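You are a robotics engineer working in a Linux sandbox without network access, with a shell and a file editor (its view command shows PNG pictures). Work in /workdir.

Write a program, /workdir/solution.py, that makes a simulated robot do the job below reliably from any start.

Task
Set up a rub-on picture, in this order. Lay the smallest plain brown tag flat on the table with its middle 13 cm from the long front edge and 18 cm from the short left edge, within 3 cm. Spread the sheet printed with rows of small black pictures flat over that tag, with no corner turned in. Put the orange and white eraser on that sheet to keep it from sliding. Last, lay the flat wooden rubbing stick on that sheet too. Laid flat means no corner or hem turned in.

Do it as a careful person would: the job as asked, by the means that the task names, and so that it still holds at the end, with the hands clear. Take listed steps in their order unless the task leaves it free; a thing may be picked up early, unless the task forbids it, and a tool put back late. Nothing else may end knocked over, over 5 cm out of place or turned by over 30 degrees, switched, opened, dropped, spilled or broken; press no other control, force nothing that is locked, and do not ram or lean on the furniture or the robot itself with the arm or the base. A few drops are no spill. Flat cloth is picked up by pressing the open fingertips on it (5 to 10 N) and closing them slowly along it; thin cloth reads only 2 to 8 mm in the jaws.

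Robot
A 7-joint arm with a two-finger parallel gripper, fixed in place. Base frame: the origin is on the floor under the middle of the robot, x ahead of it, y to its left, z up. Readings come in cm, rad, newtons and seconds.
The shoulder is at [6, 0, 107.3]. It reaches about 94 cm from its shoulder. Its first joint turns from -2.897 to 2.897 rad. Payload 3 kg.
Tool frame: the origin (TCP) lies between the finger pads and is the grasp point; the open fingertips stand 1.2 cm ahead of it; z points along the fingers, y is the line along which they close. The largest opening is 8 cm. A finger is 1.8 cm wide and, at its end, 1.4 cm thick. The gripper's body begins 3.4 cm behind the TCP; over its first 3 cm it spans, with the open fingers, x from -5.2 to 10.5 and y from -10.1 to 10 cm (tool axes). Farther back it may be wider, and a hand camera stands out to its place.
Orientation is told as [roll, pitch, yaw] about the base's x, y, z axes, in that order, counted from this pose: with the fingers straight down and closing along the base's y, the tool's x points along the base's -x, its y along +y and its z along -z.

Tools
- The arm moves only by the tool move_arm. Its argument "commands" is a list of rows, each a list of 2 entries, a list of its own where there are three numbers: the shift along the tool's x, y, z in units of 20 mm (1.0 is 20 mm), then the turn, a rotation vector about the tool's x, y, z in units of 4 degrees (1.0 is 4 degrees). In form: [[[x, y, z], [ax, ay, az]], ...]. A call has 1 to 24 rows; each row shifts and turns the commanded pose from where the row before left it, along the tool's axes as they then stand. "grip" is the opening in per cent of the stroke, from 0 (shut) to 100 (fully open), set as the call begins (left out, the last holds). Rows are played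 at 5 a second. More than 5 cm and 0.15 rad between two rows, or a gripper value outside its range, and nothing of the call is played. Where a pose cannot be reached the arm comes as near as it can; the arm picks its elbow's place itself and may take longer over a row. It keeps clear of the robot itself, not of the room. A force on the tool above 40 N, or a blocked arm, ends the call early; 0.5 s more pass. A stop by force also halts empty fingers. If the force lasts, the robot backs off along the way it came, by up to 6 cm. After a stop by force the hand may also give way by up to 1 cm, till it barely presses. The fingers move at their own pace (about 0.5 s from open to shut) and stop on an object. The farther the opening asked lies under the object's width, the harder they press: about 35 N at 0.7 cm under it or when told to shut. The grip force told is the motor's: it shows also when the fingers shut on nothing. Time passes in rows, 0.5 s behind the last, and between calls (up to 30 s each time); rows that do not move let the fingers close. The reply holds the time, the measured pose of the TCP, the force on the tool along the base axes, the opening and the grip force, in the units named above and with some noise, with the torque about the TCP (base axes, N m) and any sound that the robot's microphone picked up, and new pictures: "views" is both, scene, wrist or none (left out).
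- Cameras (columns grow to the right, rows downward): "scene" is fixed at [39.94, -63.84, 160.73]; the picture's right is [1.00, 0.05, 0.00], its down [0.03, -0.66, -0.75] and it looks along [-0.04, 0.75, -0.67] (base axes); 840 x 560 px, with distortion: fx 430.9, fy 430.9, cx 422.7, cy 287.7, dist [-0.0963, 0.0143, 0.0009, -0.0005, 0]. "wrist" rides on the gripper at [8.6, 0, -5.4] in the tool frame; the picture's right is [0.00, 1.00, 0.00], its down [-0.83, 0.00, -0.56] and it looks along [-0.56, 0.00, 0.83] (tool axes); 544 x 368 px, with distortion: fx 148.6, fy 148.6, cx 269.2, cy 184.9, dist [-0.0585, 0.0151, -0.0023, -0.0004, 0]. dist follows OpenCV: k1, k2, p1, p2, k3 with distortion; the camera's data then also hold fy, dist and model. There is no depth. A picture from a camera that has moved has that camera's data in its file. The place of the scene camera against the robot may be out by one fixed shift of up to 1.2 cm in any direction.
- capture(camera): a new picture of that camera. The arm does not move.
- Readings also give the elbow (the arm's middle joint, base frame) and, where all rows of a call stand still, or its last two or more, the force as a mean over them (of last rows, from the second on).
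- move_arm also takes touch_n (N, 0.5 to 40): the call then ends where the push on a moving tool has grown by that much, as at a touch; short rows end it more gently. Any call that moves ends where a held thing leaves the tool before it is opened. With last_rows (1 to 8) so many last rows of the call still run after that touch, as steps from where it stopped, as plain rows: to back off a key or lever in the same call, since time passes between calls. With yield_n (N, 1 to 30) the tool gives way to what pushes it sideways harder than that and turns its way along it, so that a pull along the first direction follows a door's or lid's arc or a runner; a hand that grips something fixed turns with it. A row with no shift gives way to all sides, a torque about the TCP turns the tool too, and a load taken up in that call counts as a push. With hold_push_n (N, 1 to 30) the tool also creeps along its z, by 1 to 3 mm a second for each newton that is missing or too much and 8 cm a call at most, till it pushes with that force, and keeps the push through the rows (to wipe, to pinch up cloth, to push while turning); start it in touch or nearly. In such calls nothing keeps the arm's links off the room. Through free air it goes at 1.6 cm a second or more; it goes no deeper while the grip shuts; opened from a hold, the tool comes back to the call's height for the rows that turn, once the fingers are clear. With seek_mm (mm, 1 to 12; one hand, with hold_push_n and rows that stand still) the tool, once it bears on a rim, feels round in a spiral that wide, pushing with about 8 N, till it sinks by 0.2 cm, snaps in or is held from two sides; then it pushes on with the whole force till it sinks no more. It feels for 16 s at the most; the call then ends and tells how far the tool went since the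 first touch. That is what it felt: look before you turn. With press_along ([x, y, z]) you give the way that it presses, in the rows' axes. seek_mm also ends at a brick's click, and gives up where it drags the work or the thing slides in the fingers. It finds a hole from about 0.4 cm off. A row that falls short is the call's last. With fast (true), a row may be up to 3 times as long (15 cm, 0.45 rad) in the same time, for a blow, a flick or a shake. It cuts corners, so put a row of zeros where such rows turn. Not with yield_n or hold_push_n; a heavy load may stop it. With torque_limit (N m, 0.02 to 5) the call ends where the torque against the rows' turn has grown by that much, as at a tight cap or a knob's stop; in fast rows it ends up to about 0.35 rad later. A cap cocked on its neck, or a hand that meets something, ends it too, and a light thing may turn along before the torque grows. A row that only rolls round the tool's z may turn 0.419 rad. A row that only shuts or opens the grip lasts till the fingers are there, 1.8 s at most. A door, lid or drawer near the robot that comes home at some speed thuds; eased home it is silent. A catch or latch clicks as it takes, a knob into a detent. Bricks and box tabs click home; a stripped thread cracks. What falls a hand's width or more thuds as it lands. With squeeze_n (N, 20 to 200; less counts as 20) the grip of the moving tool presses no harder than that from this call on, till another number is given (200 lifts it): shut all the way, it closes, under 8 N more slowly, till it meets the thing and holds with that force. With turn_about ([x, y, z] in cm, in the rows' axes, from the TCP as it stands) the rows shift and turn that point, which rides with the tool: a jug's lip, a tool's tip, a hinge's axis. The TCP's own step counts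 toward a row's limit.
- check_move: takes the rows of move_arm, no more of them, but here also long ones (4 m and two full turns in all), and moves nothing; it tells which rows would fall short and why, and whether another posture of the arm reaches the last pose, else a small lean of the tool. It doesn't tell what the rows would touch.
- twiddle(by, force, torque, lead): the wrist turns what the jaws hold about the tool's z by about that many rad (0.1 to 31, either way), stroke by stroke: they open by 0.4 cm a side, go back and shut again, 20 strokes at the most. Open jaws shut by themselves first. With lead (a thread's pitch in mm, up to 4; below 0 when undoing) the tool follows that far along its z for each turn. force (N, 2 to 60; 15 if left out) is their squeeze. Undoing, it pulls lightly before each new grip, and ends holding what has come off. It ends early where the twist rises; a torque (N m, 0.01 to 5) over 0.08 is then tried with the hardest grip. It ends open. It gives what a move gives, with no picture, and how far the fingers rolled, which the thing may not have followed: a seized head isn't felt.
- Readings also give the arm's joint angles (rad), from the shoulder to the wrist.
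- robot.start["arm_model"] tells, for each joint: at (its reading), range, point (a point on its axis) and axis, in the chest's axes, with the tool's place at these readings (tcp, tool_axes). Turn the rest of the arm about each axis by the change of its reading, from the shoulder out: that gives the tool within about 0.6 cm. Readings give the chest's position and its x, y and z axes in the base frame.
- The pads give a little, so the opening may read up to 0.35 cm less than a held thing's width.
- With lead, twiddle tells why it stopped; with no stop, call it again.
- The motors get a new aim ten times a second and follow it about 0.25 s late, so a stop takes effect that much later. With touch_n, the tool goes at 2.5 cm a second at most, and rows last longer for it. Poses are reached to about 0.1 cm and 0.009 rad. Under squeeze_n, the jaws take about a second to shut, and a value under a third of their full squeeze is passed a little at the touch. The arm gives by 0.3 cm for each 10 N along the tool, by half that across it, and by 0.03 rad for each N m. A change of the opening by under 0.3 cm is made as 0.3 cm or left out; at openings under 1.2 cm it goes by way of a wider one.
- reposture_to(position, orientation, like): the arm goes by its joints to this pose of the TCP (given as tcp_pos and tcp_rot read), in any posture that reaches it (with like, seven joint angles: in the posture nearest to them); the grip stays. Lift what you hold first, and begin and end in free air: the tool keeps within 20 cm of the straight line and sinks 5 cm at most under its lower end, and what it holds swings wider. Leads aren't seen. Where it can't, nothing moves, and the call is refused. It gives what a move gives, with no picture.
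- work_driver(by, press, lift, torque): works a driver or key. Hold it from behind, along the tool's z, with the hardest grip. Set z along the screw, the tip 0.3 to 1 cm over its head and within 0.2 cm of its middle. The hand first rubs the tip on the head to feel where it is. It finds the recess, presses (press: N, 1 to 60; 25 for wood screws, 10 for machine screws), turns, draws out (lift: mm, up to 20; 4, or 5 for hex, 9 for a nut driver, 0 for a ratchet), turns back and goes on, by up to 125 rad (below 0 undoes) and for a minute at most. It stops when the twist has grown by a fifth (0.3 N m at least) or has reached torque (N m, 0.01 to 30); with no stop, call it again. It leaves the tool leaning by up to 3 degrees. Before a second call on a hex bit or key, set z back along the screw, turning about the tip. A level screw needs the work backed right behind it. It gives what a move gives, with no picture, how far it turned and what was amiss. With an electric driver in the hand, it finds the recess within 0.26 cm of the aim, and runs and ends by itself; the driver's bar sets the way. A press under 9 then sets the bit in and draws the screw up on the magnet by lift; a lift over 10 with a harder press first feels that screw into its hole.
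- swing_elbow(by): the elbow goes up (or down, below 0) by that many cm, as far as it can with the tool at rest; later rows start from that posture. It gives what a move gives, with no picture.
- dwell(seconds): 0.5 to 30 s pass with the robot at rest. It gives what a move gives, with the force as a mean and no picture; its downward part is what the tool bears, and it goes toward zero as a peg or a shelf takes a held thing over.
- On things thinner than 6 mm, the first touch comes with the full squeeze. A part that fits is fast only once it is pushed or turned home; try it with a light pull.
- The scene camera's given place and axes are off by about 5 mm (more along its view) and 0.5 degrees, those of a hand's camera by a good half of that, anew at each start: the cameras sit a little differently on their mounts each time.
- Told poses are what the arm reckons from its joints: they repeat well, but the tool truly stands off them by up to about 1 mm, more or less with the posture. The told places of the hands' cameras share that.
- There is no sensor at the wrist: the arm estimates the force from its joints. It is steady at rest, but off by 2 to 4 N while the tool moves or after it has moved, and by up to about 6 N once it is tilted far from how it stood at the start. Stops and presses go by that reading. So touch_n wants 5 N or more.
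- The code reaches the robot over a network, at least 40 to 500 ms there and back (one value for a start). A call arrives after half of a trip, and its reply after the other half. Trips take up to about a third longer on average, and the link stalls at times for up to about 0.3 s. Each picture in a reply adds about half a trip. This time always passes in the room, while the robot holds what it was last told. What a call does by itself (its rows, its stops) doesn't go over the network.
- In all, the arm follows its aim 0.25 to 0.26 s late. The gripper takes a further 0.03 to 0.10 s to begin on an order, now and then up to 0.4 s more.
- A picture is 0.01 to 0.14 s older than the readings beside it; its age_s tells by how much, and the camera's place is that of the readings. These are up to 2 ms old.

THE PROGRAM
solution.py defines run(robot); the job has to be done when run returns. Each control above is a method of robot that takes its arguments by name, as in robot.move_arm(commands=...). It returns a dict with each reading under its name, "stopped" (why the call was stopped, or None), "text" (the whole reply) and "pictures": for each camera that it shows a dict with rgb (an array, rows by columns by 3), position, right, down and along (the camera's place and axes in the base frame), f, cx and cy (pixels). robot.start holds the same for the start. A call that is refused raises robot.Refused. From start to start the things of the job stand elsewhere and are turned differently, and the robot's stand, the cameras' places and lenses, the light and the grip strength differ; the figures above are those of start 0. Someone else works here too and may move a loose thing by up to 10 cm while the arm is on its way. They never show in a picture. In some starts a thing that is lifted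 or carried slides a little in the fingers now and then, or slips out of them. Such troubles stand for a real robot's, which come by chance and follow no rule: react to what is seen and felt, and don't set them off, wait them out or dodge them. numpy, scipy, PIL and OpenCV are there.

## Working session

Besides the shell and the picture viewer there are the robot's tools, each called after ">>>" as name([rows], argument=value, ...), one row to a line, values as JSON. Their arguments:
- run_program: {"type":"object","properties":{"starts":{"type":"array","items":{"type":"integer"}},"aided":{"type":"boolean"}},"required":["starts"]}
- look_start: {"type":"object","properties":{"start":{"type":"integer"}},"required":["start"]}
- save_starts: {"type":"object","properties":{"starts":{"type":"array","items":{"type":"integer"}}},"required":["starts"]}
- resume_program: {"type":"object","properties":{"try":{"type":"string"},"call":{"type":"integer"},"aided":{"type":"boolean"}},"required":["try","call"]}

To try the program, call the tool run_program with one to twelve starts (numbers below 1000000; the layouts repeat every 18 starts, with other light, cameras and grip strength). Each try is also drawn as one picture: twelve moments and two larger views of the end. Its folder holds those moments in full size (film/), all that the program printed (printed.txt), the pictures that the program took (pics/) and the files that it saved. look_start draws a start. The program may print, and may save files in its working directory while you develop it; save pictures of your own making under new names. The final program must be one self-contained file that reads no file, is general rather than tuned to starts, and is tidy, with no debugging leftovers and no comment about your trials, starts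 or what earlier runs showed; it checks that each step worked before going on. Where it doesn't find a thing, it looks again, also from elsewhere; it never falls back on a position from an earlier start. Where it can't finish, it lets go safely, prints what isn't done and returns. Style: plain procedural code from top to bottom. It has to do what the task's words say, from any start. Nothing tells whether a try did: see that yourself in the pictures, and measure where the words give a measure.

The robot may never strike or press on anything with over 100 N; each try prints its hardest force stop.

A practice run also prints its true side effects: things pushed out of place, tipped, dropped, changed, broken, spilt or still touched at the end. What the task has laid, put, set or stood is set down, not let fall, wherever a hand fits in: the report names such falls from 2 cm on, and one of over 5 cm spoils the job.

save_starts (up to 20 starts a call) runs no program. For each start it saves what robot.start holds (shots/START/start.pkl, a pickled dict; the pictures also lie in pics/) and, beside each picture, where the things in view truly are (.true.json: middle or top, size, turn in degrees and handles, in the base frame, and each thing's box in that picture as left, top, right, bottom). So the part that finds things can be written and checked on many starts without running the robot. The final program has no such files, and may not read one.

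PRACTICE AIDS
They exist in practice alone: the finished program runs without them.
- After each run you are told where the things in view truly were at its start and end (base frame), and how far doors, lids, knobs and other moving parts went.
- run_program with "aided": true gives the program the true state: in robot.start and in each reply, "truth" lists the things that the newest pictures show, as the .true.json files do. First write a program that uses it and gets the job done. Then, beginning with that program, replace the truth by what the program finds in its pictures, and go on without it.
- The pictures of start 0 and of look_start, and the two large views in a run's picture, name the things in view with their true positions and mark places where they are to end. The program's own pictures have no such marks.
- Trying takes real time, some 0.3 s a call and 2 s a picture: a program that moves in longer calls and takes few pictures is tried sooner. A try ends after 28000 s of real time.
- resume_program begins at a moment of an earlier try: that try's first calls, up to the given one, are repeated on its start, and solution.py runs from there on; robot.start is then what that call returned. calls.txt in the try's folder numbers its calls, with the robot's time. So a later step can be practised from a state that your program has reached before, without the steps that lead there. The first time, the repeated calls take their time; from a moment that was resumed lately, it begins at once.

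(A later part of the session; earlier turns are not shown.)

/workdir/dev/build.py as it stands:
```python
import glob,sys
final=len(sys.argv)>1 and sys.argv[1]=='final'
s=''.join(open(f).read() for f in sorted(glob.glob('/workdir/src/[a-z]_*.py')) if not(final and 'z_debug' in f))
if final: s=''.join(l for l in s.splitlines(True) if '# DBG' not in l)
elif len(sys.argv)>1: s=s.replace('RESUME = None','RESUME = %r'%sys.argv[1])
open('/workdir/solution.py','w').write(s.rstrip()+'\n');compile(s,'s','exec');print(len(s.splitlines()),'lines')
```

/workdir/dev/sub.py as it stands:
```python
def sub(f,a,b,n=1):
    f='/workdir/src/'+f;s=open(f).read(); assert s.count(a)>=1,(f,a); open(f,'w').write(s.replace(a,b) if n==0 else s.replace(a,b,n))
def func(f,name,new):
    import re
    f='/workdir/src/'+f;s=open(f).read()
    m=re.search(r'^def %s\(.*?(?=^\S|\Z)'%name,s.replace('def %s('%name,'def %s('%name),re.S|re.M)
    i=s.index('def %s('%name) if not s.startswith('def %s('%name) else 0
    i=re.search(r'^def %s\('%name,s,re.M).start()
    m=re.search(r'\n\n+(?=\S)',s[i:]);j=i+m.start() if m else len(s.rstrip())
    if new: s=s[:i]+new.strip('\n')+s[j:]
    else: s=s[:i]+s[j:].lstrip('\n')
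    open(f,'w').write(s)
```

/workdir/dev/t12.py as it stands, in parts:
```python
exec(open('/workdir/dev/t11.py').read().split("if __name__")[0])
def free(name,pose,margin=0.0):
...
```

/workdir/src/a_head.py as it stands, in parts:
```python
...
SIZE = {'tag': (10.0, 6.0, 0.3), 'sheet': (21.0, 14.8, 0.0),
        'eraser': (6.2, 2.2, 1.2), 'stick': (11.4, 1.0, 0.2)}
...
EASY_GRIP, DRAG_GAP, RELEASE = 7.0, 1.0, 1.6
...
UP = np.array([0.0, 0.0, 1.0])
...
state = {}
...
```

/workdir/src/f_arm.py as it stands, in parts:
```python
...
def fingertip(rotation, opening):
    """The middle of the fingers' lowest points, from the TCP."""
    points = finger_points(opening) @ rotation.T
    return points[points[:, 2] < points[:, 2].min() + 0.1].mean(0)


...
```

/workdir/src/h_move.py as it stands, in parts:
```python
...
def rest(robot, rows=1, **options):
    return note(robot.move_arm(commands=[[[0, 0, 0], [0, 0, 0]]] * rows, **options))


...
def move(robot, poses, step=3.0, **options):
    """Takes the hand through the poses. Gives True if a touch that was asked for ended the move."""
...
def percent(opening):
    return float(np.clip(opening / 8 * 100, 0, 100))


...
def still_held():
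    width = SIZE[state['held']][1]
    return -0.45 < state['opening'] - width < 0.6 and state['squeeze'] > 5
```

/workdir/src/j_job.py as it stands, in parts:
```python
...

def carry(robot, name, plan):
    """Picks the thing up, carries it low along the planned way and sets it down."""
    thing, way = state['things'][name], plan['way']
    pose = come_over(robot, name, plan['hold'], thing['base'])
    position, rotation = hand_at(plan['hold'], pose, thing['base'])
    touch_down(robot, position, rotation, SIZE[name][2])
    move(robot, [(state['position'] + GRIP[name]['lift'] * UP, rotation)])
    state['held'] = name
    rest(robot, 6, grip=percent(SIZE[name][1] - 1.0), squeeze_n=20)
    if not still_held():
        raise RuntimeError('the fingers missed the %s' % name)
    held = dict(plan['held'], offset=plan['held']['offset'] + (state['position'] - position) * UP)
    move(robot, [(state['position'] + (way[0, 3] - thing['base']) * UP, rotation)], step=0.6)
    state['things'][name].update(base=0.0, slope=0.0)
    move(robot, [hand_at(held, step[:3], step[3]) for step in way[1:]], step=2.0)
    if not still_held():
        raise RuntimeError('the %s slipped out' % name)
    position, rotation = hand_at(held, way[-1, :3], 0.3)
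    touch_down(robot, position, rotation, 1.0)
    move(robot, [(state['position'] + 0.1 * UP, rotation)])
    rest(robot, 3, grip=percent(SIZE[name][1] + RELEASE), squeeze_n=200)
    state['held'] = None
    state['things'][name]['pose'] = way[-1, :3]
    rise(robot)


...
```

View /workdir/runs/023_start143/film.png

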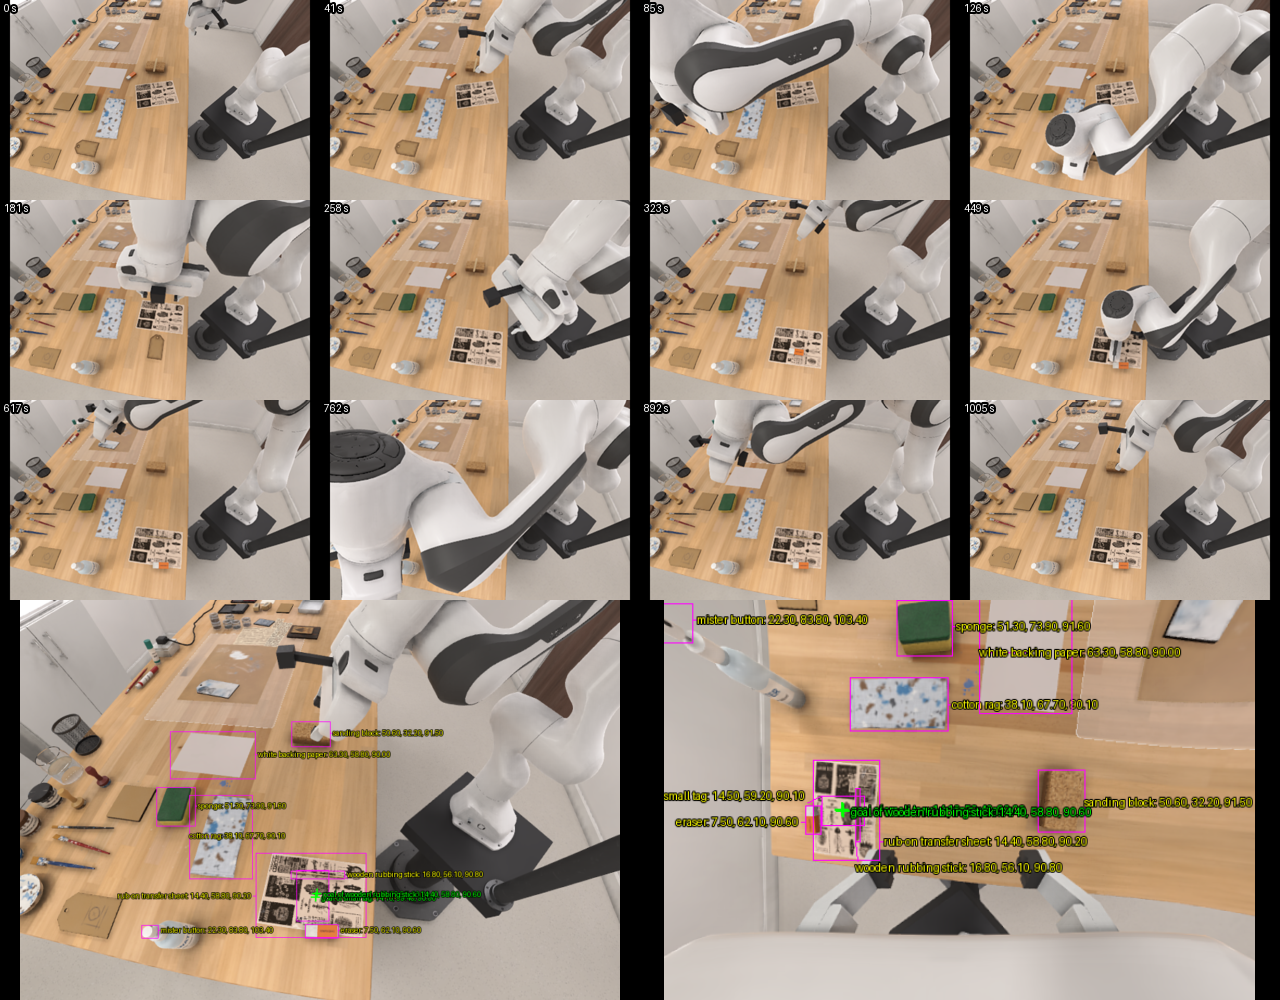

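```bash
cd /workdir; cat > solution.py <<'EOF'
def run(robot):
    z=[[0,0,0],[0,0,0]]
    def show(r):
        t=[x for x in r.get('truth') or [] if 'stick' in x['name']]
        print(r['gripper_width'],r['finger_force'],r['tcp_pos'],r['stopped'],t and t[0]['centre'])
    show(robot.move_arm(commands=[z]*6,grip=7.5,squeeze_n=20,views='both'))
    show(robot.move_arm(commands=[z]*3,grip=32.5,squeeze_n=200,views='both'))
    show(robot.move_arm(commands=[[[0,0,-1],[0,0,0]]]*4,views='both'))
EOF
```

```text
(no output)
```

>>> resume_program(try="023_start143", call=196, aided=true)

```text
start 143: the program ran to its end; ended at 458 s after 3 calls; force stops 0; side effects: none; picture: runs/024_start143/film.png
truly, at the start (base frame, cm): small tag middle [31.8, 83.4, 90.1], turned -45.0 degrees; near left table corner top [14.1, 59.4, 90.0], turned -45.0 degrees; rub-on transfer sheet middle [36.1, 43.1, 90.0], its own corners [[24.6, 37.3, 90.1], [37.7, 30.4, 90.0], [47.5, 48.9, 90.0], [34.5, 55.9, 90.1]], 100% lying open; eraser middle [54.3, 47.2, 90.6], turned 101.0 degrees; wooden rubbing stick middle [50.9, 32.5, 93.1], turned -45.0 degrees; sanding block middle [50.9, 32.5, 91.5], turned 45.0 degrees
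truly, at the end (base frame, cm): small tag middle [14.6, 59.1, 90.1], turned -135.0 degrees; near left table corner top [14.1, 59.4, 90.0], turned -45.0 degrees; rub-on transfer sheet middle [14.4, 58.7, 90.2], its own corners [[1.8, 56.5, 90.0], [12.3, 46.1, 90.0], [27.1, 61.0, 90.0], [16.6, 71.4, 90.0]], 100% lying open; eraser middle [7.5, 62.1, 90.6], turned 51.0 degrees; wooden rubbing stick middle [17.0, 55.7, 90.8], turned 42.0 degrees; cotton rag middle [38.1, 67.7, 90.1], its own corners [[27.3, 70.8, 90.1], [42.2, 57.6, 90.1], [42.6, 57.9, 90.3], [27.6, 70.8, 90.3]], 53% lying open; mister button middle [22.3, 83.8, 103.4], slid to -0.0 (shut 0.0, open 0.7); water mister middle [22.3, 83.8, 96.0], turned -45.0 degrees; sponge middle [51.3, 73.9, 91.6]; sanding block middle [50.6, 32.2, 91.5], turned 45.0 degrees
truly, parts that move: mister button slides from 0 (shut) to 7 (open) mm: -0 at the start, -0 to -0 on the way, -0 at the end
0.61 0.1 [16.75, 56.18, 91.63] None [16.8, 56.0, 90.8]
2.62 0.0 [16.75, 56.18, 91.63] None [16.8, 56.0, 90.8]
2.62 0.0 [16.67, 56.21, 99.69] None [17.0, 55.7, 90.8]
```

```bash
cd /workdir; ls runs/024_start143/pics runs/023_start143/pics | head -12; python - <<'EOF'
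from PIL import Image
import glob
fs=['runs/023_start143/pics/'+f for f in ('193_wrist.png',)]+sorted(glob.glob('runs/024_start143/pics/*wrist.png'))[-3:]
print(fs)
ims=[Image.open(f).crop((172,130,372,290)).resize((700,560),Image.LANCZOS) for f in fs if __import__('os').path.exists(f)]
W=Image.new('RGB',(1400,1120))
for i,m in enumerate(ims): W.paste(m,((i%2)*700,(i//2)*560))
W.save('/tmp/v.png')
EOF
```

```text
runs/023_start143/pics:
000_scene.json
000_scene.png
000_wrist.json
000_wrist.png
002_wrist.json
002_wrist.png
005_wrist.json
005_wrist.png
007_wrist.json
007_wrist.png
010_wrist.json
['runs/023_start143/pics/193_wrist.png', 'runs/024_start143/pics/237_wrist.png', 'runs/024_start143/pics/238_wrist.png', 'runs/024_start143/pics/239_wrist.png']
```

View /tmp/v.png

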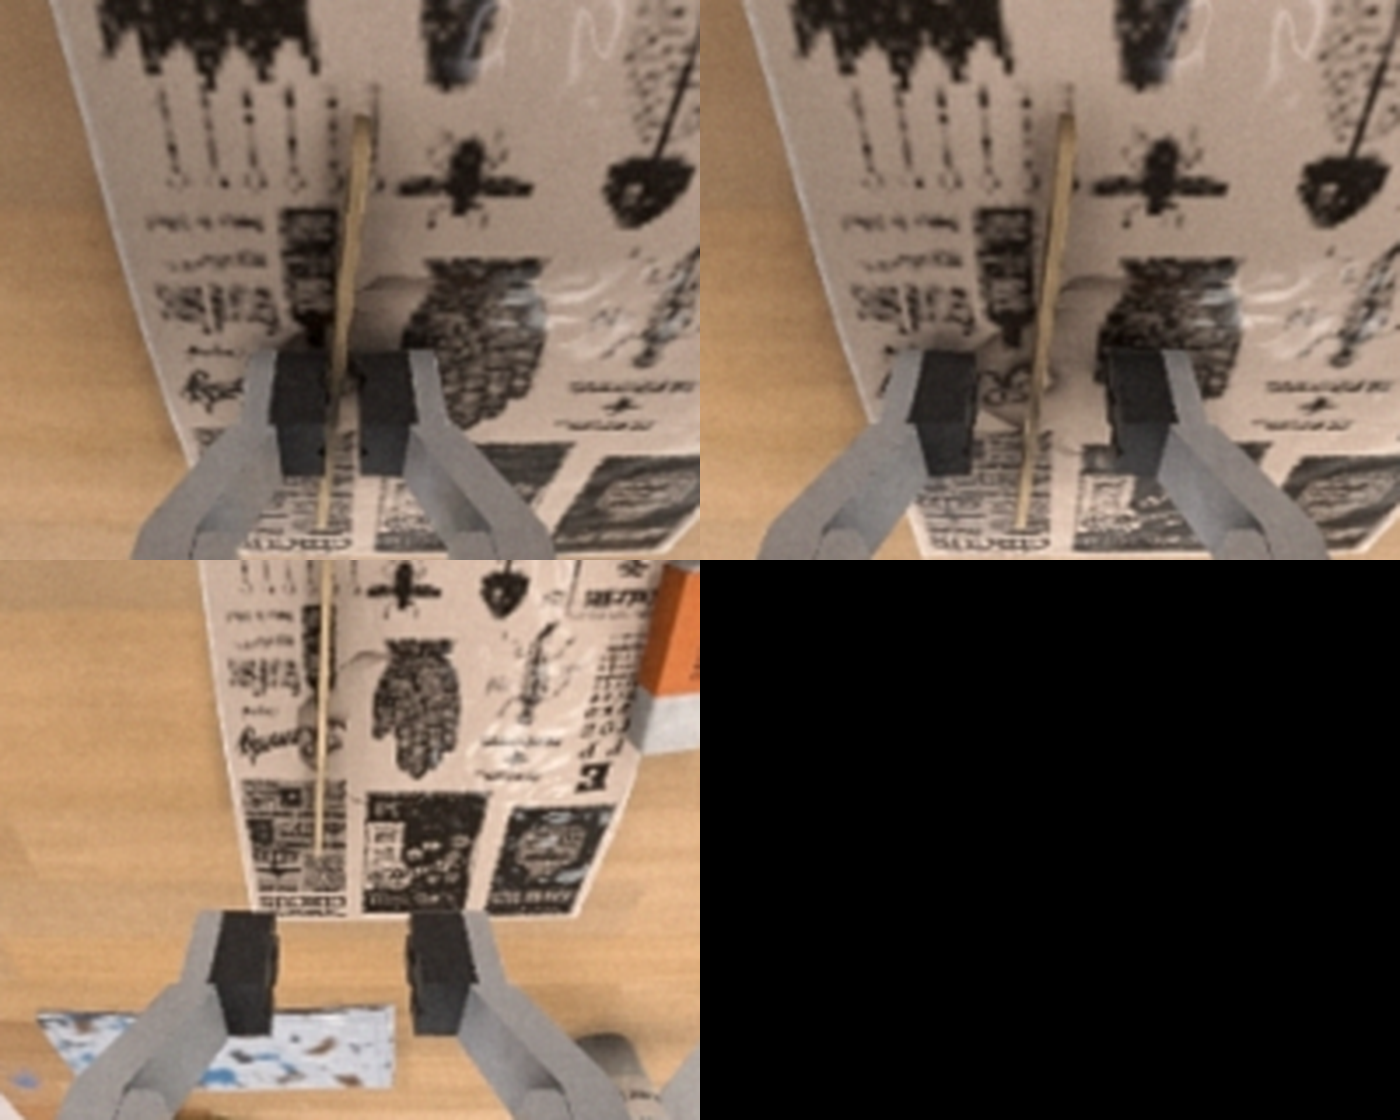

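```bash
cd /workdir; grep -c "" /dev/null; grep -B1 "missed the" runs/*/log.txt | cut -c1-190 | head -40; cat > solution.py <<'EOF'
def run(robot):
    z=[[0,0,0],[0,0,0]]
    def show(r):
        t=[x for x in r.get('truth') or [] if 'stick' in x['name']]
        print(r['gripper_width'],r['finger_force'],r['tcp_pos'],r['stopped'],t and t[0]['centre'])
    show(robot.move_arm(commands=[z]*6,grip=0,squeeze_n=20,views='wrist'))
    show(robot.move_arm(commands=[z]*3,grip=32.5,squeeze_n=200,views='wrist'))
    show(robot.move_arm(commands=[[[0,0,-0.25],[0,0,0]]]+[[[0,0.2,0],[0,0,0]]]*5,views='wrist'))
    show(robot.move_arm(commands=[[[0,0,-1],[0,0,0]]]*4,views='wrist'))
EOF
```

```text
0
runs/015_start9/log.txt-  #217 note<rest t416.7 p[15.1, 13.37, 1.55] yaw193 tilt0 F[1.2, 1.2, 2.2] w5.05/0 q1 1.36 q7 -1.15  
runs/015_start9/log.txt:MISHAP the fingers missed the tag
--
runs/015_start9/log.txt-  #230 note<rest t441.3 p[15.0, 13.16, 1.51] yaw195 tilt0 F[2.0, -0.4, 2.9] w5.15/0 q1 1.36 q7 -1.18  
runs/015_start9/log.txt:MISHAP the fingers missed the tag
--
runs/015_start9/log.txt-  #243 note<rest t465.2 p[15.01, 12.84, 1.47] yaw196 tilt0 F[3.7, -2.3, -1.6] w5.05/1 q1 1.39 q7 -1.21  
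runs/015_start9/log.txt:MISHAP the fingers missed the tag
--
runs/015_start9/log.txt-  #256 note<rest t489.5 p[14.93, 12.71, 1.46] yaw201 tilt0 F[0.8, -1.4, 0.1] w5.05/1 q1 1.39 q7 -1.29  
runs/015_start9/log.txt:MISHAP the fingers missed the tag
--
runs/015_start9/log.txt-  #269 note<rest t512.8 p[15.04, 12.87, 1.48] yaw203 tilt0 F[2.4, -0.8, 0.3] w5.02/1 q1 1.40 q7 -1.31  
runs/015_start9/log.txt:MISHAP the fingers missed the tag
--
runs/015_start9/log.txt-  #282 note<rest t536.0 p[14.96, 12.66, 1.47] yaw206 tilt0 F[0.5, 0.8, 2.0] w5.05/0 q1 1.40 q7 -1.37  
runs/015_start9/log.txt:MISHAP the fingers missed the tag
--
runs/015_start9/log.txt-  #295 note<rest t559.5 p[14.99, 12.77, 1.54] yaw208 tilt0 F[1.1, 0.9, 1.9] w5.02/0 q1 1.41 q7 -1.41  
runs/015_start9/log.txt:MISHAP the fingers missed the tag
--
runs/015_start9/log.txt-  #308 note<rest t583.1 p[15.1, 12.77, 1.47] yaw211 tilt0 F[-0.9, 0.4, 0.1] w5.15/0 q1 1.42 q7 -1.47  
runs/015_start9/log.txt:MISHAP the fingers missed the tag
--
runs/015_start9/log.txt-  #321 note<rest t606.5 p[15.28, 12.74, 1.47] yaw214 tilt0 F[0.2, -2.6, 0.3] w5.05/0 q1 1.42 q7 -1.52  
runs/015_start9/log.txt:MISHAP the fingers missed the tag
--
runs/015_start9/log.txt-  #336 note<rest t632.1 p[15.24, 12.63, 1.45] yaw216 tilt0 F[0.6, 0.1, -2.1] w5.05/0 q1 1.40 q7 -1.55  
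runs/015_start9/log.txt:MISHAP the fingers missed the tag
--
runs/015_start9/log.txt-  #349 note<rest t655.1 p[15.19, 12.67, 1.48] yaw218 tilt0 F[1.0, 0.7, -0.1] w5.02/1 q1 1.45 q7 -1.59  
runs/015_start9/log.txt:MISHAP the fingers missed the tag
--
runs/015_start9/log.txt-  #362 note<rest t678.5 p[15.18, 12.71, 1.53] yaw221 tilt0 F[1.6, 0.8, 2.4] w5.02/0 q1 1.46 q7 -1.65  
runs/015_start9/log.txt:MISHAP the fingers missed the tag
--
runs/015_start9/log.txt-  #375 note<rest t701.5 p[15.13, 12.65, 1.51] yaw223 tilt0 F[1.2, -0.4, 2.7] w5.15/1 q1 1.47 q7 -1.67  
runs/015_start9/log.txt:MISHAP the fingers missed the tag
--
runs/017_start1/log.txt-  #98 note<rest t192.1 p[30.55, 25.3, 1.47] yaw196 tilt0 F[-1.0, -0.1, 0.3] w5.00/0 q1 1.04 q7 -1.59  
```

>>> resume_program(try="023_start143", call=196, aided=true)

```text
start 143: the program ran to its end; ended at 455 s after 4 calls; force stops 0; side effects: none; picture: runs/025_start143/film.png
truly, at the start (base frame, cm): small tag middle [31.8, 83.4, 90.1], turned -45.0 degrees; near left table corner top [14.1, 59.4, 90.0], turned -45.0 degrees; rub-on transfer sheet middle [36.1, 43.1, 90.0], its own corners [[24.6, 37.3, 90.1], [37.7, 30.4, 90.0], [47.5, 48.9, 90.0], [34.5, 55.9, 90.1]], 100% lying open; eraser middle [54.3, 47.2, 90.6], turned 101.0 degrees; wooden rubbing stick middle [50.9, 32.5, 93.1], turned -45.0 degrees; sanding block middle [50.9, 32.5, 91.5], turned 45.0 degrees
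truly, at the end (base frame, cm): small tag middle [14.5, 59.2, 90.1], turned -135.0 degrees; near left table corner top [14.1, 59.4, 90.0], turned -45.0 degrees; rub-on transfer sheet middle [14.4, 58.8, 90.2], its own corners [[1.7, 56.7, 90.0], [12.2, 46.2, 90.0], [27.0, 61.0, 90.0], [16.6, 71.5, 90.0]], 100% lying open; eraser middle [7.5, 62.1, 90.6], turned 51.0 degrees; wooden rubbing stick middle [17.1, 55.6, 90.4], turned 40.0 degrees; cotton rag middle [38.1, 67.7, 90.1], its own corners [[27.3, 70.8, 90.1], [42.2, 57.6, 90.1], [42.6, 57.9, 90.3], [27.6, 70.8, 90.3]], 53% lying open; mister button middle [22.3, 83.8, 103.4], slid to -0.0 (shut 0.0, open 0.7); water mister middle [22.3, 83.8, 96.0], turned -45.0 degrees; sponge middle [51.3, 73.9, 91.6]; sanding block middle [50.6, 32.2, 91.5], turned 45.0 degrees
truly, parts that move: mister button slides from 0 (shut) to 7 (open) mm: -0 at the start, -0 to -0 on the way, -0 at the end
0.18 5.2 [16.75, 56.18, 91.63] None [16.7, 56.1, 90.9]
2.58 0.0 [16.75, 56.18, 91.63] None [17.1, 55.6, 90.4]
2.58 0.0 [15.3, 57.6, 92.17] None [17.1, 55.6, 90.4]
2.58 0.0 [15.27, 57.61, 100.19] None [17.1, 55.6, 90.4]
```

```bash
cd /workdir; grep -B1 "missed the stick" runs/*/log.txt | cut -c1-170 | head; cat > solution.py <<'EOF'
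def run(robot):
    z=[[0,0,0],[0,0,0]]
    def show(r):
        t=[x for x in r.get('truth') or [] if 'stick' in x['name']]
        print(r['gripper_width'],r['finger_force'],r['tcp_pos'],r['stopped'],t and t[0]['centre'])
    show(robot.move_arm(commands=[z]*6,grip=7.5,squeeze_n=20,views='both'))
    show(robot.move_arm(commands=[z]*3,grip=32.5,squeeze_n=200,views='both'))
    show(robot.move_arm(commands=[[[0,0,-0.25],[0,0,0]]]+[[[0,0.2,0],[0,0,0]]]*5,views='wrist'))
    show(robot.move_arm(commands=[[[0,0,-1],[0,0,0]]]*4,views='wrist'))
EOF
```

```text
runs/017_start15/log.txt-  #230 note<rest t535.3 p[27.21, 13.11, 1.5] yaw92 tilt0 F[-0.2, -0.2, 0.9] w0.00/11 q1 0.38 q7 0.37  
runs/017_start15/log.txt:MISHAP the fingers missed the stick
--
runs/017_start15/log.txt-  #243 note<rest t567.0 p[27.2, 13.07, 1.5] yaw91 tilt0 F[1.0, 0.1, 0.6] w0.00/11 q1 0.36 q7 0.38  
runs/017_start15/log.txt:MISHAP the fingers missed the stick
--
runs/017_start15/log.txt-  #256 note<rest t599.9 p[27.19, 13.14, 1.49] yaw92 tilt0 F[2.1, 1.2, 2.2] w0.00/15 q1 0.35 q7 0.38  
runs/017_start15/log.txt:MISHAP the fingers missed the stick
--
runs/017_start15/log.txt-  #269 note<rest t632.2 p[27.21, 13.04, 1.52] yaw92 tilt1 F[0.6, 1.0, 0.8] w0.00/3 q1 0.35 q7 0.37  
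```

>>> resume_program(try="023_start143", call=196, aided=true)

```text
start 143: the program ran to its end; ended at 460 s after 4 calls; force stops 0; side effects: none; picture: runs/026_start143/film.png
truly, at the start (base frame, cm): small tag middle [31.8, 83.4, 90.1], turned -45.0 degrees; near left table corner top [14.1, 59.4, 90.0], turned -45.0 degrees; rub-on transfer sheet middle [36.1, 43.1, 90.0], its own corners [[24.6, 37.3, 90.1], [37.7, 30.4, 90.0], [47.5, 48.9, 90.0], [34.5, 55.9, 90.1]], 100% lying open; eraser middle [54.3, 47.2, 90.6], turned 101.0 degrees; wooden rubbing stick middle [50.9, 32.5, 93.1], turned -45.0 degrees; sanding block middle [50.9, 32.5, 91.5], turned 45.0 degrees
truly, at the end (base frame, cm): small tag middle [14.6, 59.1, 90.1], turned -135.0 degrees; near left table corner top [14.1, 59.4, 90.0], turned -45.0 degrees; rub-on transfer sheet middle [14.4, 58.7, 90.2], its own corners [[1.8, 56.5, 90.0], [12.3, 46.1, 90.0], [27.1, 61.0, 90.0], [16.6, 71.4, 90.0]], 100% lying open; eraser middle [7.5, 62.1, 90.6], turned 51.0 degrees; wooden rubbing stick middle [16.2, 56.6, 90.4], turned 35.0 degrees; cotton rag middle [38.1, 67.7, 90.1], its own corners [[27.3, 70.8, 90.1], [42.2, 57.6, 90.1], [42.6, 57.9, 90.3], [27.6, 70.8, 90.3]], 53% lying open; mister button middle [22.3, 83.8, 103.4], slid to -0.0 (shut 0.0, open 0.7); water mister middle [22.3, 83.8, 96.0], turned -45.0 degrees; sponge middle [51.3, 73.9, 91.6]; sanding block middle [50.6, 32.2, 91.5], turned 45.0 degrees
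truly, parts that move: mister button slides from 0 (shut) to 7 (open) mm: -0 at the start, -0 to -0 on the way, -0 at the end
0.61 0.1 [16.75, 56.18, 91.63] None [16.8, 56.0, 90.8]
2.62 0.0 [16.75, 56.18, 91.63] None [16.8, 56.0, 90.8]
2.62 0.0 [15.3, 57.59, 92.17] None [16.2, 56.6, 90.4]
2.62 0.0 [15.27, 57.63, 100.18] None [16.2, 56.6, 90.4]
```

```bash
cd /workdir; cat > /tmp/e3.py <<'EOF'
import sys
sys.path.insert(0,'/workdir/dev')
from sub import *
sub('j_job.py','''def carry(robot, name, plan):''','''def tip_over(robot):
    """Lets go of the stick, which stands on its edge in the jaws, and lays it flat with a fingertip."""
    rest(robot, 3, grip=percent(SIZE['stick'][1] + RELEASE), squeeze_n=200)
    position, rotation = state['position'] + 0.5 * UP, state['rotation']
    move(robot, [(position, rotation), (position + 2.0 * rotation[:, 1], rotation)], step=0.4)


def carry(robot, name, plan):''')
sub('j_job.py','''    if not still_held():
        raise RuntimeError('the fingers missed''','''    if name == 'stick' and abs(state['opening'] - SIZE[name][2]) < 0.12:
        tip_over(robot)
        raise RuntimeError('the stick rolled in the jaws')
    if not still_held():
        raise RuntimeError('the fingers missed''')
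EOF
python /tmp/e3.py; python dev/build.py; cat runs/023_start126/printed.txt; grep -h -o "w0\.[0-3][0-9]/[0-9]*" runs/02*/log.txt | cut -d/ -f1 | sort | uniq -c
```

```text
1704 lines
mishap: the tag is not where it was
Done.
    337 w0.00
      1 w0.18
```

>>> run_program(starts=[144,145,146,147,148,149,150,151,152], aided=true)

```text
start 144: the program ran to its end; ended at 397 s after 164 calls; force stops 0; side effects: none; picture: runs/027_start144/film.png
truly, at the start (base frame, cm): small tag middle [18.2, 60.4, 90.1], turned -45.0 degrees; near left table corner top [14.1, 45.3, 90.0], turned -45.0 degrees; rub-on transfer sheet middle [36.1, 29.0, 90.0], its own corners [[24.6, 23.2, 90.1], [37.7, 16.2, 90.0], [47.5, 34.8, 90.0], [34.5, 41.7, 90.1]], 100% lying open; eraser middle [55.2, 29.3, 90.6], turned 17.0 degrees; wooden rubbing stick middle [50.9, 18.4, 93.1], turned -45.0 degrees; mister button middle [22.3, 69.6, 103.4], slid to -0.0 (shut 0.0, open 0.7); cotton rag middle [38.1, 53.6, 90.1], its own corners [[27.3, 56.7, 90.1], [42.2, 43.5, 90.1], [42.6, 43.7, 90.3], [27.6, 56.6, 90.3]], 53% lying open; water mister middle [22.3, 69.6, 96.0], turned -45.0 degrees
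truly, at the end (base frame, cm): small tag middle [14.1, 45.2, 90.1], turned -134.0 degrees; near left table corner top [14.1, 45.3, 90.0], turned -45.0 degrees; rub-on transfer sheet middle [14.5, 45.1, 90.2], its own corners [[1.9, 42.9, 90.0], [12.4, 32.4, 90.0], [27.2, 47.3, 90.0], [16.7, 57.7, 90.0]], 99% lying open; eraser middle [12.7, 47.1, 90.9], turned 45.0 degrees; wooden rubbing stick middle [16.7, 42.8, 90.4], turned -135.0 degrees; mister button middle [22.3, 69.6, 103.4], slid to -0.0 (shut 0.0, open 0.7); cotton rag middle [38.1, 53.6, 90.1], its own corners [[27.3, 56.7, 90.1], [42.2, 43.5, 90.1], [42.6, 43.7, 90.3], [27.6, 56.6, 90.3]], 53% lying open; water mister middle [22.3, 69.6, 96.0], turned -45.0 degrees
truly, parts that move: mister button slides from 0 (shut) to 7 (open) mm: -0 at the start, -0 to -0 on the way, -0 at the end
Done.

start 145: the program ran to its end; ended at 345 s after 161 calls; force stops 0; side effects: none; picture: runs/027_start145/film.png
truly, at the start (base frame, cm): small tag middle [35.3, 69.9, 90.1], turned -45.0 degrees; near left table corner top [14.1, 45.3, 90.0], turned -45.0 degrees; rub-on transfer sheet middle [36.1, 29.0, 90.0], its own corners [[24.6, 23.2, 90.1], [37.7, 16.2, 90.0], [47.5, 34.8, 90.0], [34.5, 41.7, 90.1]], 100% lying open; eraser middle [52.0, 44.5, 90.6], turned -72.0 degrees; wooden rubbing stick middle [50.9, 18.4, 93.1], turned -45.0 degrees; cotton rag middle [38.1, 53.6, 90.1], its own corners [[27.3, 56.7, 90.1], [42.2, 43.5, 90.1], [42.6, 43.7, 90.3], [27.6, 56.6, 90.3]], 53% lying open; sanding block middle [50.9, 18.4, 91.5], turned 45.0 degrees; mister button middle [22.3, 69.6, 103.4], slid to -0.0 (shut 0.0, open 0.7); sponge middle [51.3, 59.8, 91.6]; white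 backing paper middle [63.3, 44.7, 90.0], its own corners [[50.6, 42.6, 90.0], [60.9, 32.0, 90.0], [76.0, 46.7, 90.0], [65.6, 57.3, 90.0]], 100% lying open; water mister middle [22.3, 69.6, 96.0], turned -45.0 degrees
truly, at the end (base frame, cm): small tag middle [14.4, 45.3, 90.1], turned -135.0 degrees; near left table corner top [14.1, 45.3, 90.0], turned -45.0 degrees; rub-on transfer sheet middle [14.6, 45.2, 90.2], its own corners [[1.9, 42.9, 90.0], [12.5, 32.5, 90.0], [27.2, 47.5, 90.0], [16.6, 57.9, 90.0]], 100% lying open; eraser middle [13.0, 46.9, 90.9], turned -135.0 degrees; wooden rubbing stick middle [16.7, 42.6, 90.4], turned 45.0 degrees; cotton rag middle [38.1, 53.6, 90.1], its own corners [[27.3, 56.7, 90.1], [42.2, 43.5, 90.1], [42.6, 43.7, 90.3], [27.6, 56.6, 90.3]], 53% lying open; water mister middle [22.3, 69.6, 96.0], turned -45.0 degrees
truly, parts that move: mister button slides from 0 (shut) to 7 (open) mm: -0 at the start, -0 to -0 on the way, -0 at the end
Done.

start 146: the program ran to its end; ended at 354 s after 162 calls; force stops 0; side effects: none; picture: runs/027_start146/film.png
truly, at the start (base frame, cm): small tag middle [17.5, 67.5, 90.1], turned -45.0 degrees; near left table corner top [14.1, 52.3, 90.0], turned -45.0 degrees; rub-on transfer sheet middle [36.0, 36.1, 90.0], its own corners [[24.6, 30.3, 90.1], [37.7, 23.3, 90.0], [47.5, 41.9, 90.0], [34.4, 48.8, 90.1]], 100% lying open; eraser middle [49.3, 48.4, 90.6], turned 5.0 degrees; wooden rubbing stick middle [50.9, 25.5, 93.1], turned -45.0 degrees; sanding block middle [50.9, 25.5, 91.5], turned 45.0 degrees
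truly, at the end (base frame, cm): small tag middle [14.6, 52.3, 90.1], turned -135.0 degrees; near left table corner top [14.1, 52.3, 90.0], turned -45.0 degrees; rub-on transfer sheet middle [14.9, 52.4, 90.2], its own corners [[2.4, 49.8, 90.0], [13.1, 39.6, 90.0], [27.5, 54.9, 90.0], [16.7, 65.1, 90.0]], 100% lying open; eraser middle [13.1, 54.2, 90.9], turned 46.0 degrees; wooden rubbing stick middle [16.9, 49.7, 90.4], turned 47.0 degrees; mister button middle [22.2, 76.7, 103.4], slid to -0.0 (shut 0.0, open 0.7); cotton rag middle [38.1, 60.7, 90.1], its own corners [[27.3, 63.8, 90.1], [42.2, 50.6, 90.1], [42.6, 50.8, 90.3], [27.6, 63.7, 90.3]], 53% lying open; water mister middle [22.2, 76.7, 96.0], turned -45.0 degrees
truly, parts that move: mister button slides from 0 (shut) to 7 (open) mm: -0 at the start, -0 to -0 on the way, -0 at the end
mishap: a move was stopped: stopped in row 15: the held thing left the tool; the commanded pose is now the measured one
Done.

start 147: the program ran to its end; ended at 420 s after 199 calls; force stops 0; side effects: none; picture: runs/027_start147/film.png
truly, at the start (base frame, cm): small tag middle [41.2, 81.1, 90.1], turned -45.0 degrees; near left table corner top [14.1, 52.3, 90.0], turned -45.0 degrees; rub-on transfer sheet middle [36.1, 36.1, 90.0], its own corners [[24.6, 30.3, 90.1], [37.7, 23.3, 90.0], [47.5, 41.9, 90.0], [34.5, 48.8, 90.1]], 100% lying open; eraser middle [52.9, 54.6, 90.6], turned -176.0 degrees; wooden rubbing stick middle [50.9, 25.5, 93.1], turned -45.0 degrees; sanding block middle [50.9, 25.5, 91.5], turned 45.0 degrees
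truly, at the end (base frame, cm): small tag middle [14.0, 52.9, 90.1], turned -137.0 degrees; near left table corner top [14.1, 52.3, 90.0], turned -45.0 degrees; rub-on transfer sheet middle [14.3, 52.6, 90.2], its own corners [[1.7, 50.4, 90.0], [12.2, 40.0, 90.0], [27.0, 54.8, 90.0], [16.5, 65.3, 90.0]], 100% lying open; eraser middle [12.4, 54.3, 90.9], turned -135.0 degrees; wooden rubbing stick middle [16.8, 50.3, 90.4], turned 46.0 degrees; mister button middle [22.3, 76.7, 103.4], slid to -0.0 (shut 0.0, open 0.7); cotton rag middle [38.2, 60.7, 90.1], its own corners [[28.2, 64.1, 90.1], [42.2, 50.5, 90.1], [42.6, 50.8, 90.3], [27.9, 64.0, 90.3]], 52% lying open; water mister middle [22.3, 76.7, 96.0], turned -45.0 degrees
truly, parts that move: mister button slides from 0 (shut) to 7 (open) mm: -0 at the start, -0 to -0 on the way, -0 at the end
mishap: a move was stopped: stopped in row 20: the held thing left the tool; the commanded pose is now the measured one
mishap: the tag is not where it was
mishap: a move was stopped: stopped in row 10: the held thing left the tool; the commanded pose is now the measured one
Done.

start 148: the program ran to its end; ended at 376 s after 161 calls; force stops 0; side effects: none; picture: runs/027_start148/film.png
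truly, at the start (base frame, cm): small tag middle [41.0, 75.9, 90.1], turned -45.0 degrees; near left table corner top [21.2, 52.3, 90.0], turned -45.0 degrees; rub-on transfer sheet middle [43.1, 36.1, 90.0], its own corners [[31.7, 30.3, 90.1], [44.7, 23.3, 90.0], [54.6, 41.9, 90.0], [41.5, 48.8, 90.1]], 100% lying open; eraser middle [41.4, 54.0, 90.6], turned -49.0 degrees; wooden rubbing stick middle [58.0, 25.5, 93.1], turned -45.0 degrees; sanding block middle [58.0, 25.5, 91.5], turned 45.0 degrees
truly, at the end (base frame, cm): small tag middle [21.6, 52.3, 90.1], turned -135.0 degrees; near left table corner top [21.2, 52.3, 90.0], turned -45.0 degrees; rub-on transfer sheet middle [21.7, 51.8, 90.2], its own corners [[9.1, 49.5, 90.0], [19.6, 39.1, 90.0], [34.4, 54.0, 90.0], [23.9, 64.4, 90.0]], 100% lying open; eraser middle [19.9, 53.7, 90.9], turned -135.0 degrees; wooden rubbing stick middle [23.8, 49.2, 90.4], turned 45.0 degrees; mister button middle [29.3, 76.7, 103.4], slid to -0.0 (shut 0.0, open 0.7); cotton rag middle [45.1, 60.7, 90.1], its own corners [[34.4, 63.8, 90.1], [49.3, 50.5, 90.1], [49.7, 50.8, 90.3], [34.7, 63.7, 90.3]], 53% lying open; water mister middle [29.3, 76.7, 96.0], turned -45.0 degrees
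truly, parts that move: mister button slides from 0 (shut) to 7 (open) mm: -0 at the start, -0 to -0 on the way, -0 at the end
Done.

start 149: the program ran to its end; ended at 375 s after 175 calls; force stops 0; side effects: none; picture: runs/027_start149/film.png
truly, at the start (base frame, cm): small tag middle [88.3, 29.4, 90.1], turned -90.0 degrees; near left table corner top [52.0, 27.0, 90.0], turned -90.0 degrees; rub-on transfer sheet middle [56.0, 0.0, 90.0], its own corners [[43.8, 4.0, 90.1], [48.1, -10.2, 90.0], [68.2, -4.0, 90.0], [63.9, 10.1, 90.1]], 100% lying open; eraser middle [75.4, -0.2, 90.6], turned -8.0 degrees; wooden rubbing stick middle [59.0, -18.0, 93.1], turned -90.0 degrees; mister button middle [75.0, 38.5, 103.4], slid to -0.0 (shut 0.0, open 0.7)
truly, at the end (base frame, cm): small tag middle [52.2, 27.2, 90.1], turned -180.0 degrees; near left table corner top [52.0, 27.0, 90.0], turned -90.0 degrees; rub-on transfer sheet middle [52.2, 27.0, 90.2], its own corners [[41.7, 34.3, 90.0], [41.8, 19.5, 90.0], [62.7, 19.6, 90.0], [62.7, 34.4, 90.0]], 100% lying open; eraser middle [52.3, 29.5, 90.9], turned 0.0 degrees; wooden rubbing stick middle [52.1, 23.9, 90.4], turned 0.0 degrees; mister button middle [75.0, 38.5, 103.4], slid to -0.0 (shut 0.0, open 0.7); cotton rag middle [74.8, 16.0, 90.1], its own corners [[69.4, 25.7, 90.1], [70.6, 5.9, 90.1], [71.1, 5.8, 90.3], [69.6, 25.5, 90.3]], 53% lying open; water mister middle [75.0, 38.5, 96.0], turned -90.0 degrees
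truly, parts that move: mister button slides from 0 (shut) to 7 (open) mm: -0 at the start, -0 to -0 on the way, -0 at the end
mishap: a move was stopped: stopped in row 10: the held thing left the tool; the commanded pose is now the measured one
Done.

start 150: the program ran to its end; ended at 397 s after 190 calls; force stops 0; side effects: none; picture: runs/027_start150/film.png
truly, at the start (base frame, cm): small tag middle [32.9, 69.8, 90.1], turned -45.0 degrees; near left table corner top [21.2, 52.3, 90.0], turned -45.0 degrees; rub-on transfer sheet middle [43.1, 36.1, 90.0], its own corners [[31.7, 30.3, 90.1], [44.7, 23.3, 90.0], [54.6, 41.9, 90.0], [41.5, 48.8, 90.1]], 100% lying open; eraser middle [65.0, 41.6, 90.6], turned -164.0 degrees; wooden rubbing stick middle [58.0, 25.5, 93.1], turned -45.0 degrees; sanding block middle [58.0, 25.5, 91.5], turned 45.0 degrees
truly, at the end (base frame, cm): small tag middle [21.4, 52.2, 90.1], turned -135.0 degrees; near left table corner top [21.2, 52.3, 90.0], turned -45.0 degrees; rub-on transfer sheet middle [21.5, 51.9, 90.2], its own corners [[8.8, 49.8, 90.0], [19.2, 39.3, 90.0], [34.2, 54.0, 90.0], [23.8, 64.5, 90.0]], 100% lying open; eraser middle [19.6, 53.6, 90.9], turned -135.0 degrees; wooden rubbing stick middle [23.6, 49.2, 90.4], turned 45.0 degrees; mister button middle [29.3, 76.7, 103.4], slid to -0.0 (shut 0.0, open 0.7); cotton rag middle [45.2, 60.7, 90.1], its own corners [[34.4, 63.7, 90.1], [49.3, 50.5, 90.1], [49.7, 50.8, 90.3], [34.7, 63.7, 90.3]], 53% lying open; water mister middle [29.3, 76.7, 96.0], turned -45.0 degrees
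truly, parts that move: mister button slides from 0 (shut) to 7 (open) mm: -0 at the start, -0 to -0 on the way, -0 at the end
mishap: a move was stopped: stopped in row 9: the held thing left the tool; the commanded pose is now the measured one
mishap: a move was stopped: stopped in row 4: the held thing left the tool; the commanded pose is now the measured one
Done.

start 151: the program ran to its end; ended at 392 s after 193 calls; force stops 0; side effects: none; picture: runs/027_start151/film.png
truly, at the start (base frame, cm): small tag middle [39.0, 79.8, 90.1], turned -45.0 degrees; near left table corner top [14.1, 52.3, 90.0], turned -45.0 degrees; rub-on transfer sheet middle [36.1, 36.1, 90.0], its own corners [[24.6, 30.3, 90.1], [37.7, 23.3, 90.0], [47.5, 41.9, 90.0], [34.5, 48.8, 90.1]], 100% lying open; eraser middle [29.5, 48.0, 90.6], turned 64.0 degrees; wooden rubbing stick middle [50.9, 25.5, 93.1], turned -45.0 degrees; mister button middle [22.3, 76.7, 103.4], slid to -0.0 (shut 0.0, open 0.7); water mister middle [22.3, 76.7, 96.0], turned -45.0 degrees; cotton rag middle [38.1, 60.7, 90.1], its own corners [[27.3, 63.7, 90.1], [42.2, 50.5, 90.1], [42.6, 50.8, 90.3], [27.6, 63.7, 90.3]], 53% lying open
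truly, at the end (base frame, cm): small tag middle [13.3, 53.4, 90.1], turned -135.0 degrees; near left table corner top [14.1, 52.3, 90.0], turned -45.0 degrees; rub-on transfer sheet middle [13.3, 53.0, 90.2], its own corners [[0.7, 50.8, 90.0], [11.1, 40.4, 90.0], [26.0, 55.2, 90.0], [15.5, 65.7, 90.0]], 100% lying open; eraser middle [11.6, 55.0, 90.9], turned 45.0 degrees; wooden rubbing stick middle [15.7, 50.5, 90.4], turned -135.0 degrees; mister button middle [22.3, 76.7, 103.4], slid to -0.0 (shut 0.0, open 0.7); cotton rag middle [38.1, 60.7, 90.1], its own corners [[27.3, 63.7, 90.1], [42.2, 50.5, 90.1], [42.6, 50.8, 90.3], [27.6, 63.7, 90.3]], 53% lying open; water mister middle [22.3, 76.7, 96.0], turned -45.0 degrees
truly, parts that move: mister button slides from 0 (shut) to 7 (open) mm: -0 at the start, -0 to -0 on the way, -0 at the end
Done.

start 152: the program ran to its end; ended at 358 s after 148 calls; force stops 0; side effects: none; picture: runs/027_start152/film.png
truly, at the start (base frame, cm): small tag middle [23.5, 66.5, 90.1], turned -45.0 degrees; near left table corner top [14.1, 52.3, 90.0], turned -45.0 degrees; rub-on transfer sheet middle [36.1, 36.1, 90.0], its own corners [[24.6, 30.3, 90.1], [37.7, 23.3, 90.0], [47.5, 41.9, 90.0], [34.5, 48.8, 90.1]], 100% lying open; eraser middle [61.4, 62.5, 90.6], turned 163.0 degrees; wooden rubbing stick middle [50.9, 25.5, 93.1], turned -45.0 degrees; mister button middle [22.3, 76.7, 103.4], slid to -0.0 (shut 0.0, open 0.7)
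truly, at the end (base frame, cm): small tag middle [14.3, 52.3, 90.1], turned -135.0 degrees; near left table corner top [14.1, 52.3, 90.0], turned -45.0 degrees; rub-on transfer sheet middle [14.3, 52.1, 90.2], its own corners [[1.7, 49.6, 90.0], [12.4, 39.4, 90.0], [26.9, 54.5, 90.0], [16.3, 64.8, 90.0]], 100% lying open; eraser middle [12.1, 53.1, 90.9], turned -134.0 degrees; wooden rubbing stick middle [16.7, 49.8, 90.4], turned -134.0 degrees; mister button middle [22.3, 76.7, 103.4], slid to -0.0 (shut 0.0, open 0.7); cotton rag middle [38.1, 60.7, 90.1], its own corners [[27.3, 63.7, 90.1], [42.2, 50.5, 90.1], [42.6, 50.8, 90.3], [27.6, 63.7, 90.3]], 53% lying open; water mister middle [22.3, 76.7, 96.0], turned -45.0 degrees
truly, parts that move: mister button slides from 0 (shut) to 7 (open) mm: -0 at the start, -0 to -0 on the way, -0 at the end
Done.
```

```bash
cd /workdir; grep -E "PLAN|MISHAP|see tag" runs/027_start147/log.txt | head -24| cut -c1-170; grep -E "PLAN|SHEET" runs/027_start151/log.txt | cut -c1-150;  grep -E "see tag" runs/027_start151/log.txt | sed -n '8,18p'
```

```text
    see tag (16.5 52.2 90) b0.0 s1.15 truth (16.2 52.3 90)
    see tag (16.4 52.3 90) b0.0 s1.05 truth (16.2 52.3 90)
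PLAN tag drag c0.0 off[-3.1 -2.2] yaw174 tilt18 skew0 from (16.4 52.3 90) to (14.5 22.3 90)
    see tag (16.5 52.2 91) b0.0 s1.15 truth (16.2 52.3 90)
    see tag (16.6 52.1 91) b0.0 s0.88 truth (16.2 52.3 90)
    see tag (15.9 24.2 76) b0.0 s1.06 truth (15.7 24.2 75)
PLAN tag carry c0.2 off[-0.3  0. ] yaw256 tilt0 skew0 from (15.9 24.2 76) to (18.0 13.0 0)
    see tag (15.9 24.3 75) b0.0 s1.18 truth (15.7 24.2 75)
    see tag (15.9 24.3 76) b0.0 s1.18 truth (15.7 24.2 75)
MISHAP a move was stopped: stopped in row 20: the held thing left the tool; the commanded pose is now the measured one
    see tag (17.1 19.0 0) b0.0 s1.12 truth (17.0 19.1 -1)
PLAN tag carry c0.2 off[-0.3  0. ] yaw180 tilt0 skew0 from (17.1 19.0 0) to (18.0 13.0 0)
    see tag (17.2 19.0 -1) b0.0 s1.18 truth (17.0 19.1 -1)
    see tag (22.8 25.1 -11) b0.0 s1.01 truth (22.7 25.3 -11)
MISHAP the tag is not where it was
    see tag (22.8 25.3 -11) b0.0 s1.08 truth (22.7 25.3 -11)
PLAN tag carry c6.4 off[1.5 0. ] yaw129 tilt0 skew-20 from (22.8 25.3 -31) to (18.0 13.0 0)
    see tag (22.9 25.2 -11) b0.0 s1.17 truth (22.7 25.3 -11)
    see tag (22.9 25.1 -11) b0.0 s1.10 truth (22.7 25.3 -11)
    see tag (17.3 13.1 -2) b0.0 s1.06 truth (17.1 13.1 -2)
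    see tag (17.4 13.2 -2) b0.0 s1.08 truth (17.1 13.1 -2)
    see tag (17.4 13.2 -2) b0.0 s1.08 truth (17.1 13.1 -2)
    see tag (17.3 13.1 -2) b0.0 s1.04 truth (17.1 13.1 -2)
    see tag (17.3 13.1 -2) b0.0 s1.04 truth (17.1 13.1 -2)
PLAN tag drag c0.0 off[-0.9 -1.6] yaw174 tilt18 skew0 from (15.8 49.9 90) to (14.8 21.9 90)
PLAN tag carry c0.2 off[-0.3  0. ] yaw266 tilt0 skew0 from (15.0 24.5 86) to (18.0 13.0 0)
SHEET overlap -14.21 aside 3.88 square False covered False
PLAN eraser carry c1.0 off[0. 0.] yaw109 tilt0 skew0 from (31.7 20.7 109) to (14.0 30.0 90)
SHEET overlap -14.32 aside 3.99 square False covered False
SHEET overlap -1.46 aside 0.19 square True covered False
SHEET overlap 0.09 aside 0.40 square True covered False
SHEET overlap 1.26 aside -0.14 square True covered True
SHEET overlap 6.05 aside -0.10 square True covered True
SHEET overlap 12.33 aside -0.15 square True covered True
PLAN eraser carry c1.2 off[-2.  0.] yaw92 tilt0 skew0 from (14.1 30.1 92) to (14.1 12.9 90)
PLAN stick carry c0.0 off[0. 0.] yaw180 tilt0 skew0 from (62.7 20.0 180) to (20.0 12.8 90)
    see tag (18.1 13.0 0) b0.0 s1.06 truth (18.1 13.1 0)
    see tag (18.2 13.0 -0) b0.0 s1.09 truth (18.1 13.1 0)
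    see tag (18.2 13.0 -0) b0.0 s1.09 truth (18.1 13.1 0)
    see tag (18.1 13.0 -0) b0.0 s1.03 truth (18.1 13.1 0)
    see tag (18.0 13.1 -0) b0.0 s1.05 truth (18.1 13.1 0)
    see tag (18.2 13.0 -0) b0.0 s1.09 truth (18.1 13.1 0)
    see tag (18.2 13.0 -0) b0.0 s1.09 truth (18.1 13.1 0)
    see tag (18.1 13.0 0) b0.0 s1.04 truth (18.1 13.1 0)
    see tag (18.1 13.0 0) b0.0 s1.04 truth (18.1 13.1 0)
    see tag (18.2 13.0 -0) b0.0 s1.17 truth (18.1 13.1 0)
    see tag (16.7 13.0 -0) b0.0 s1.02 truth (16.6 13.0 -1)
```

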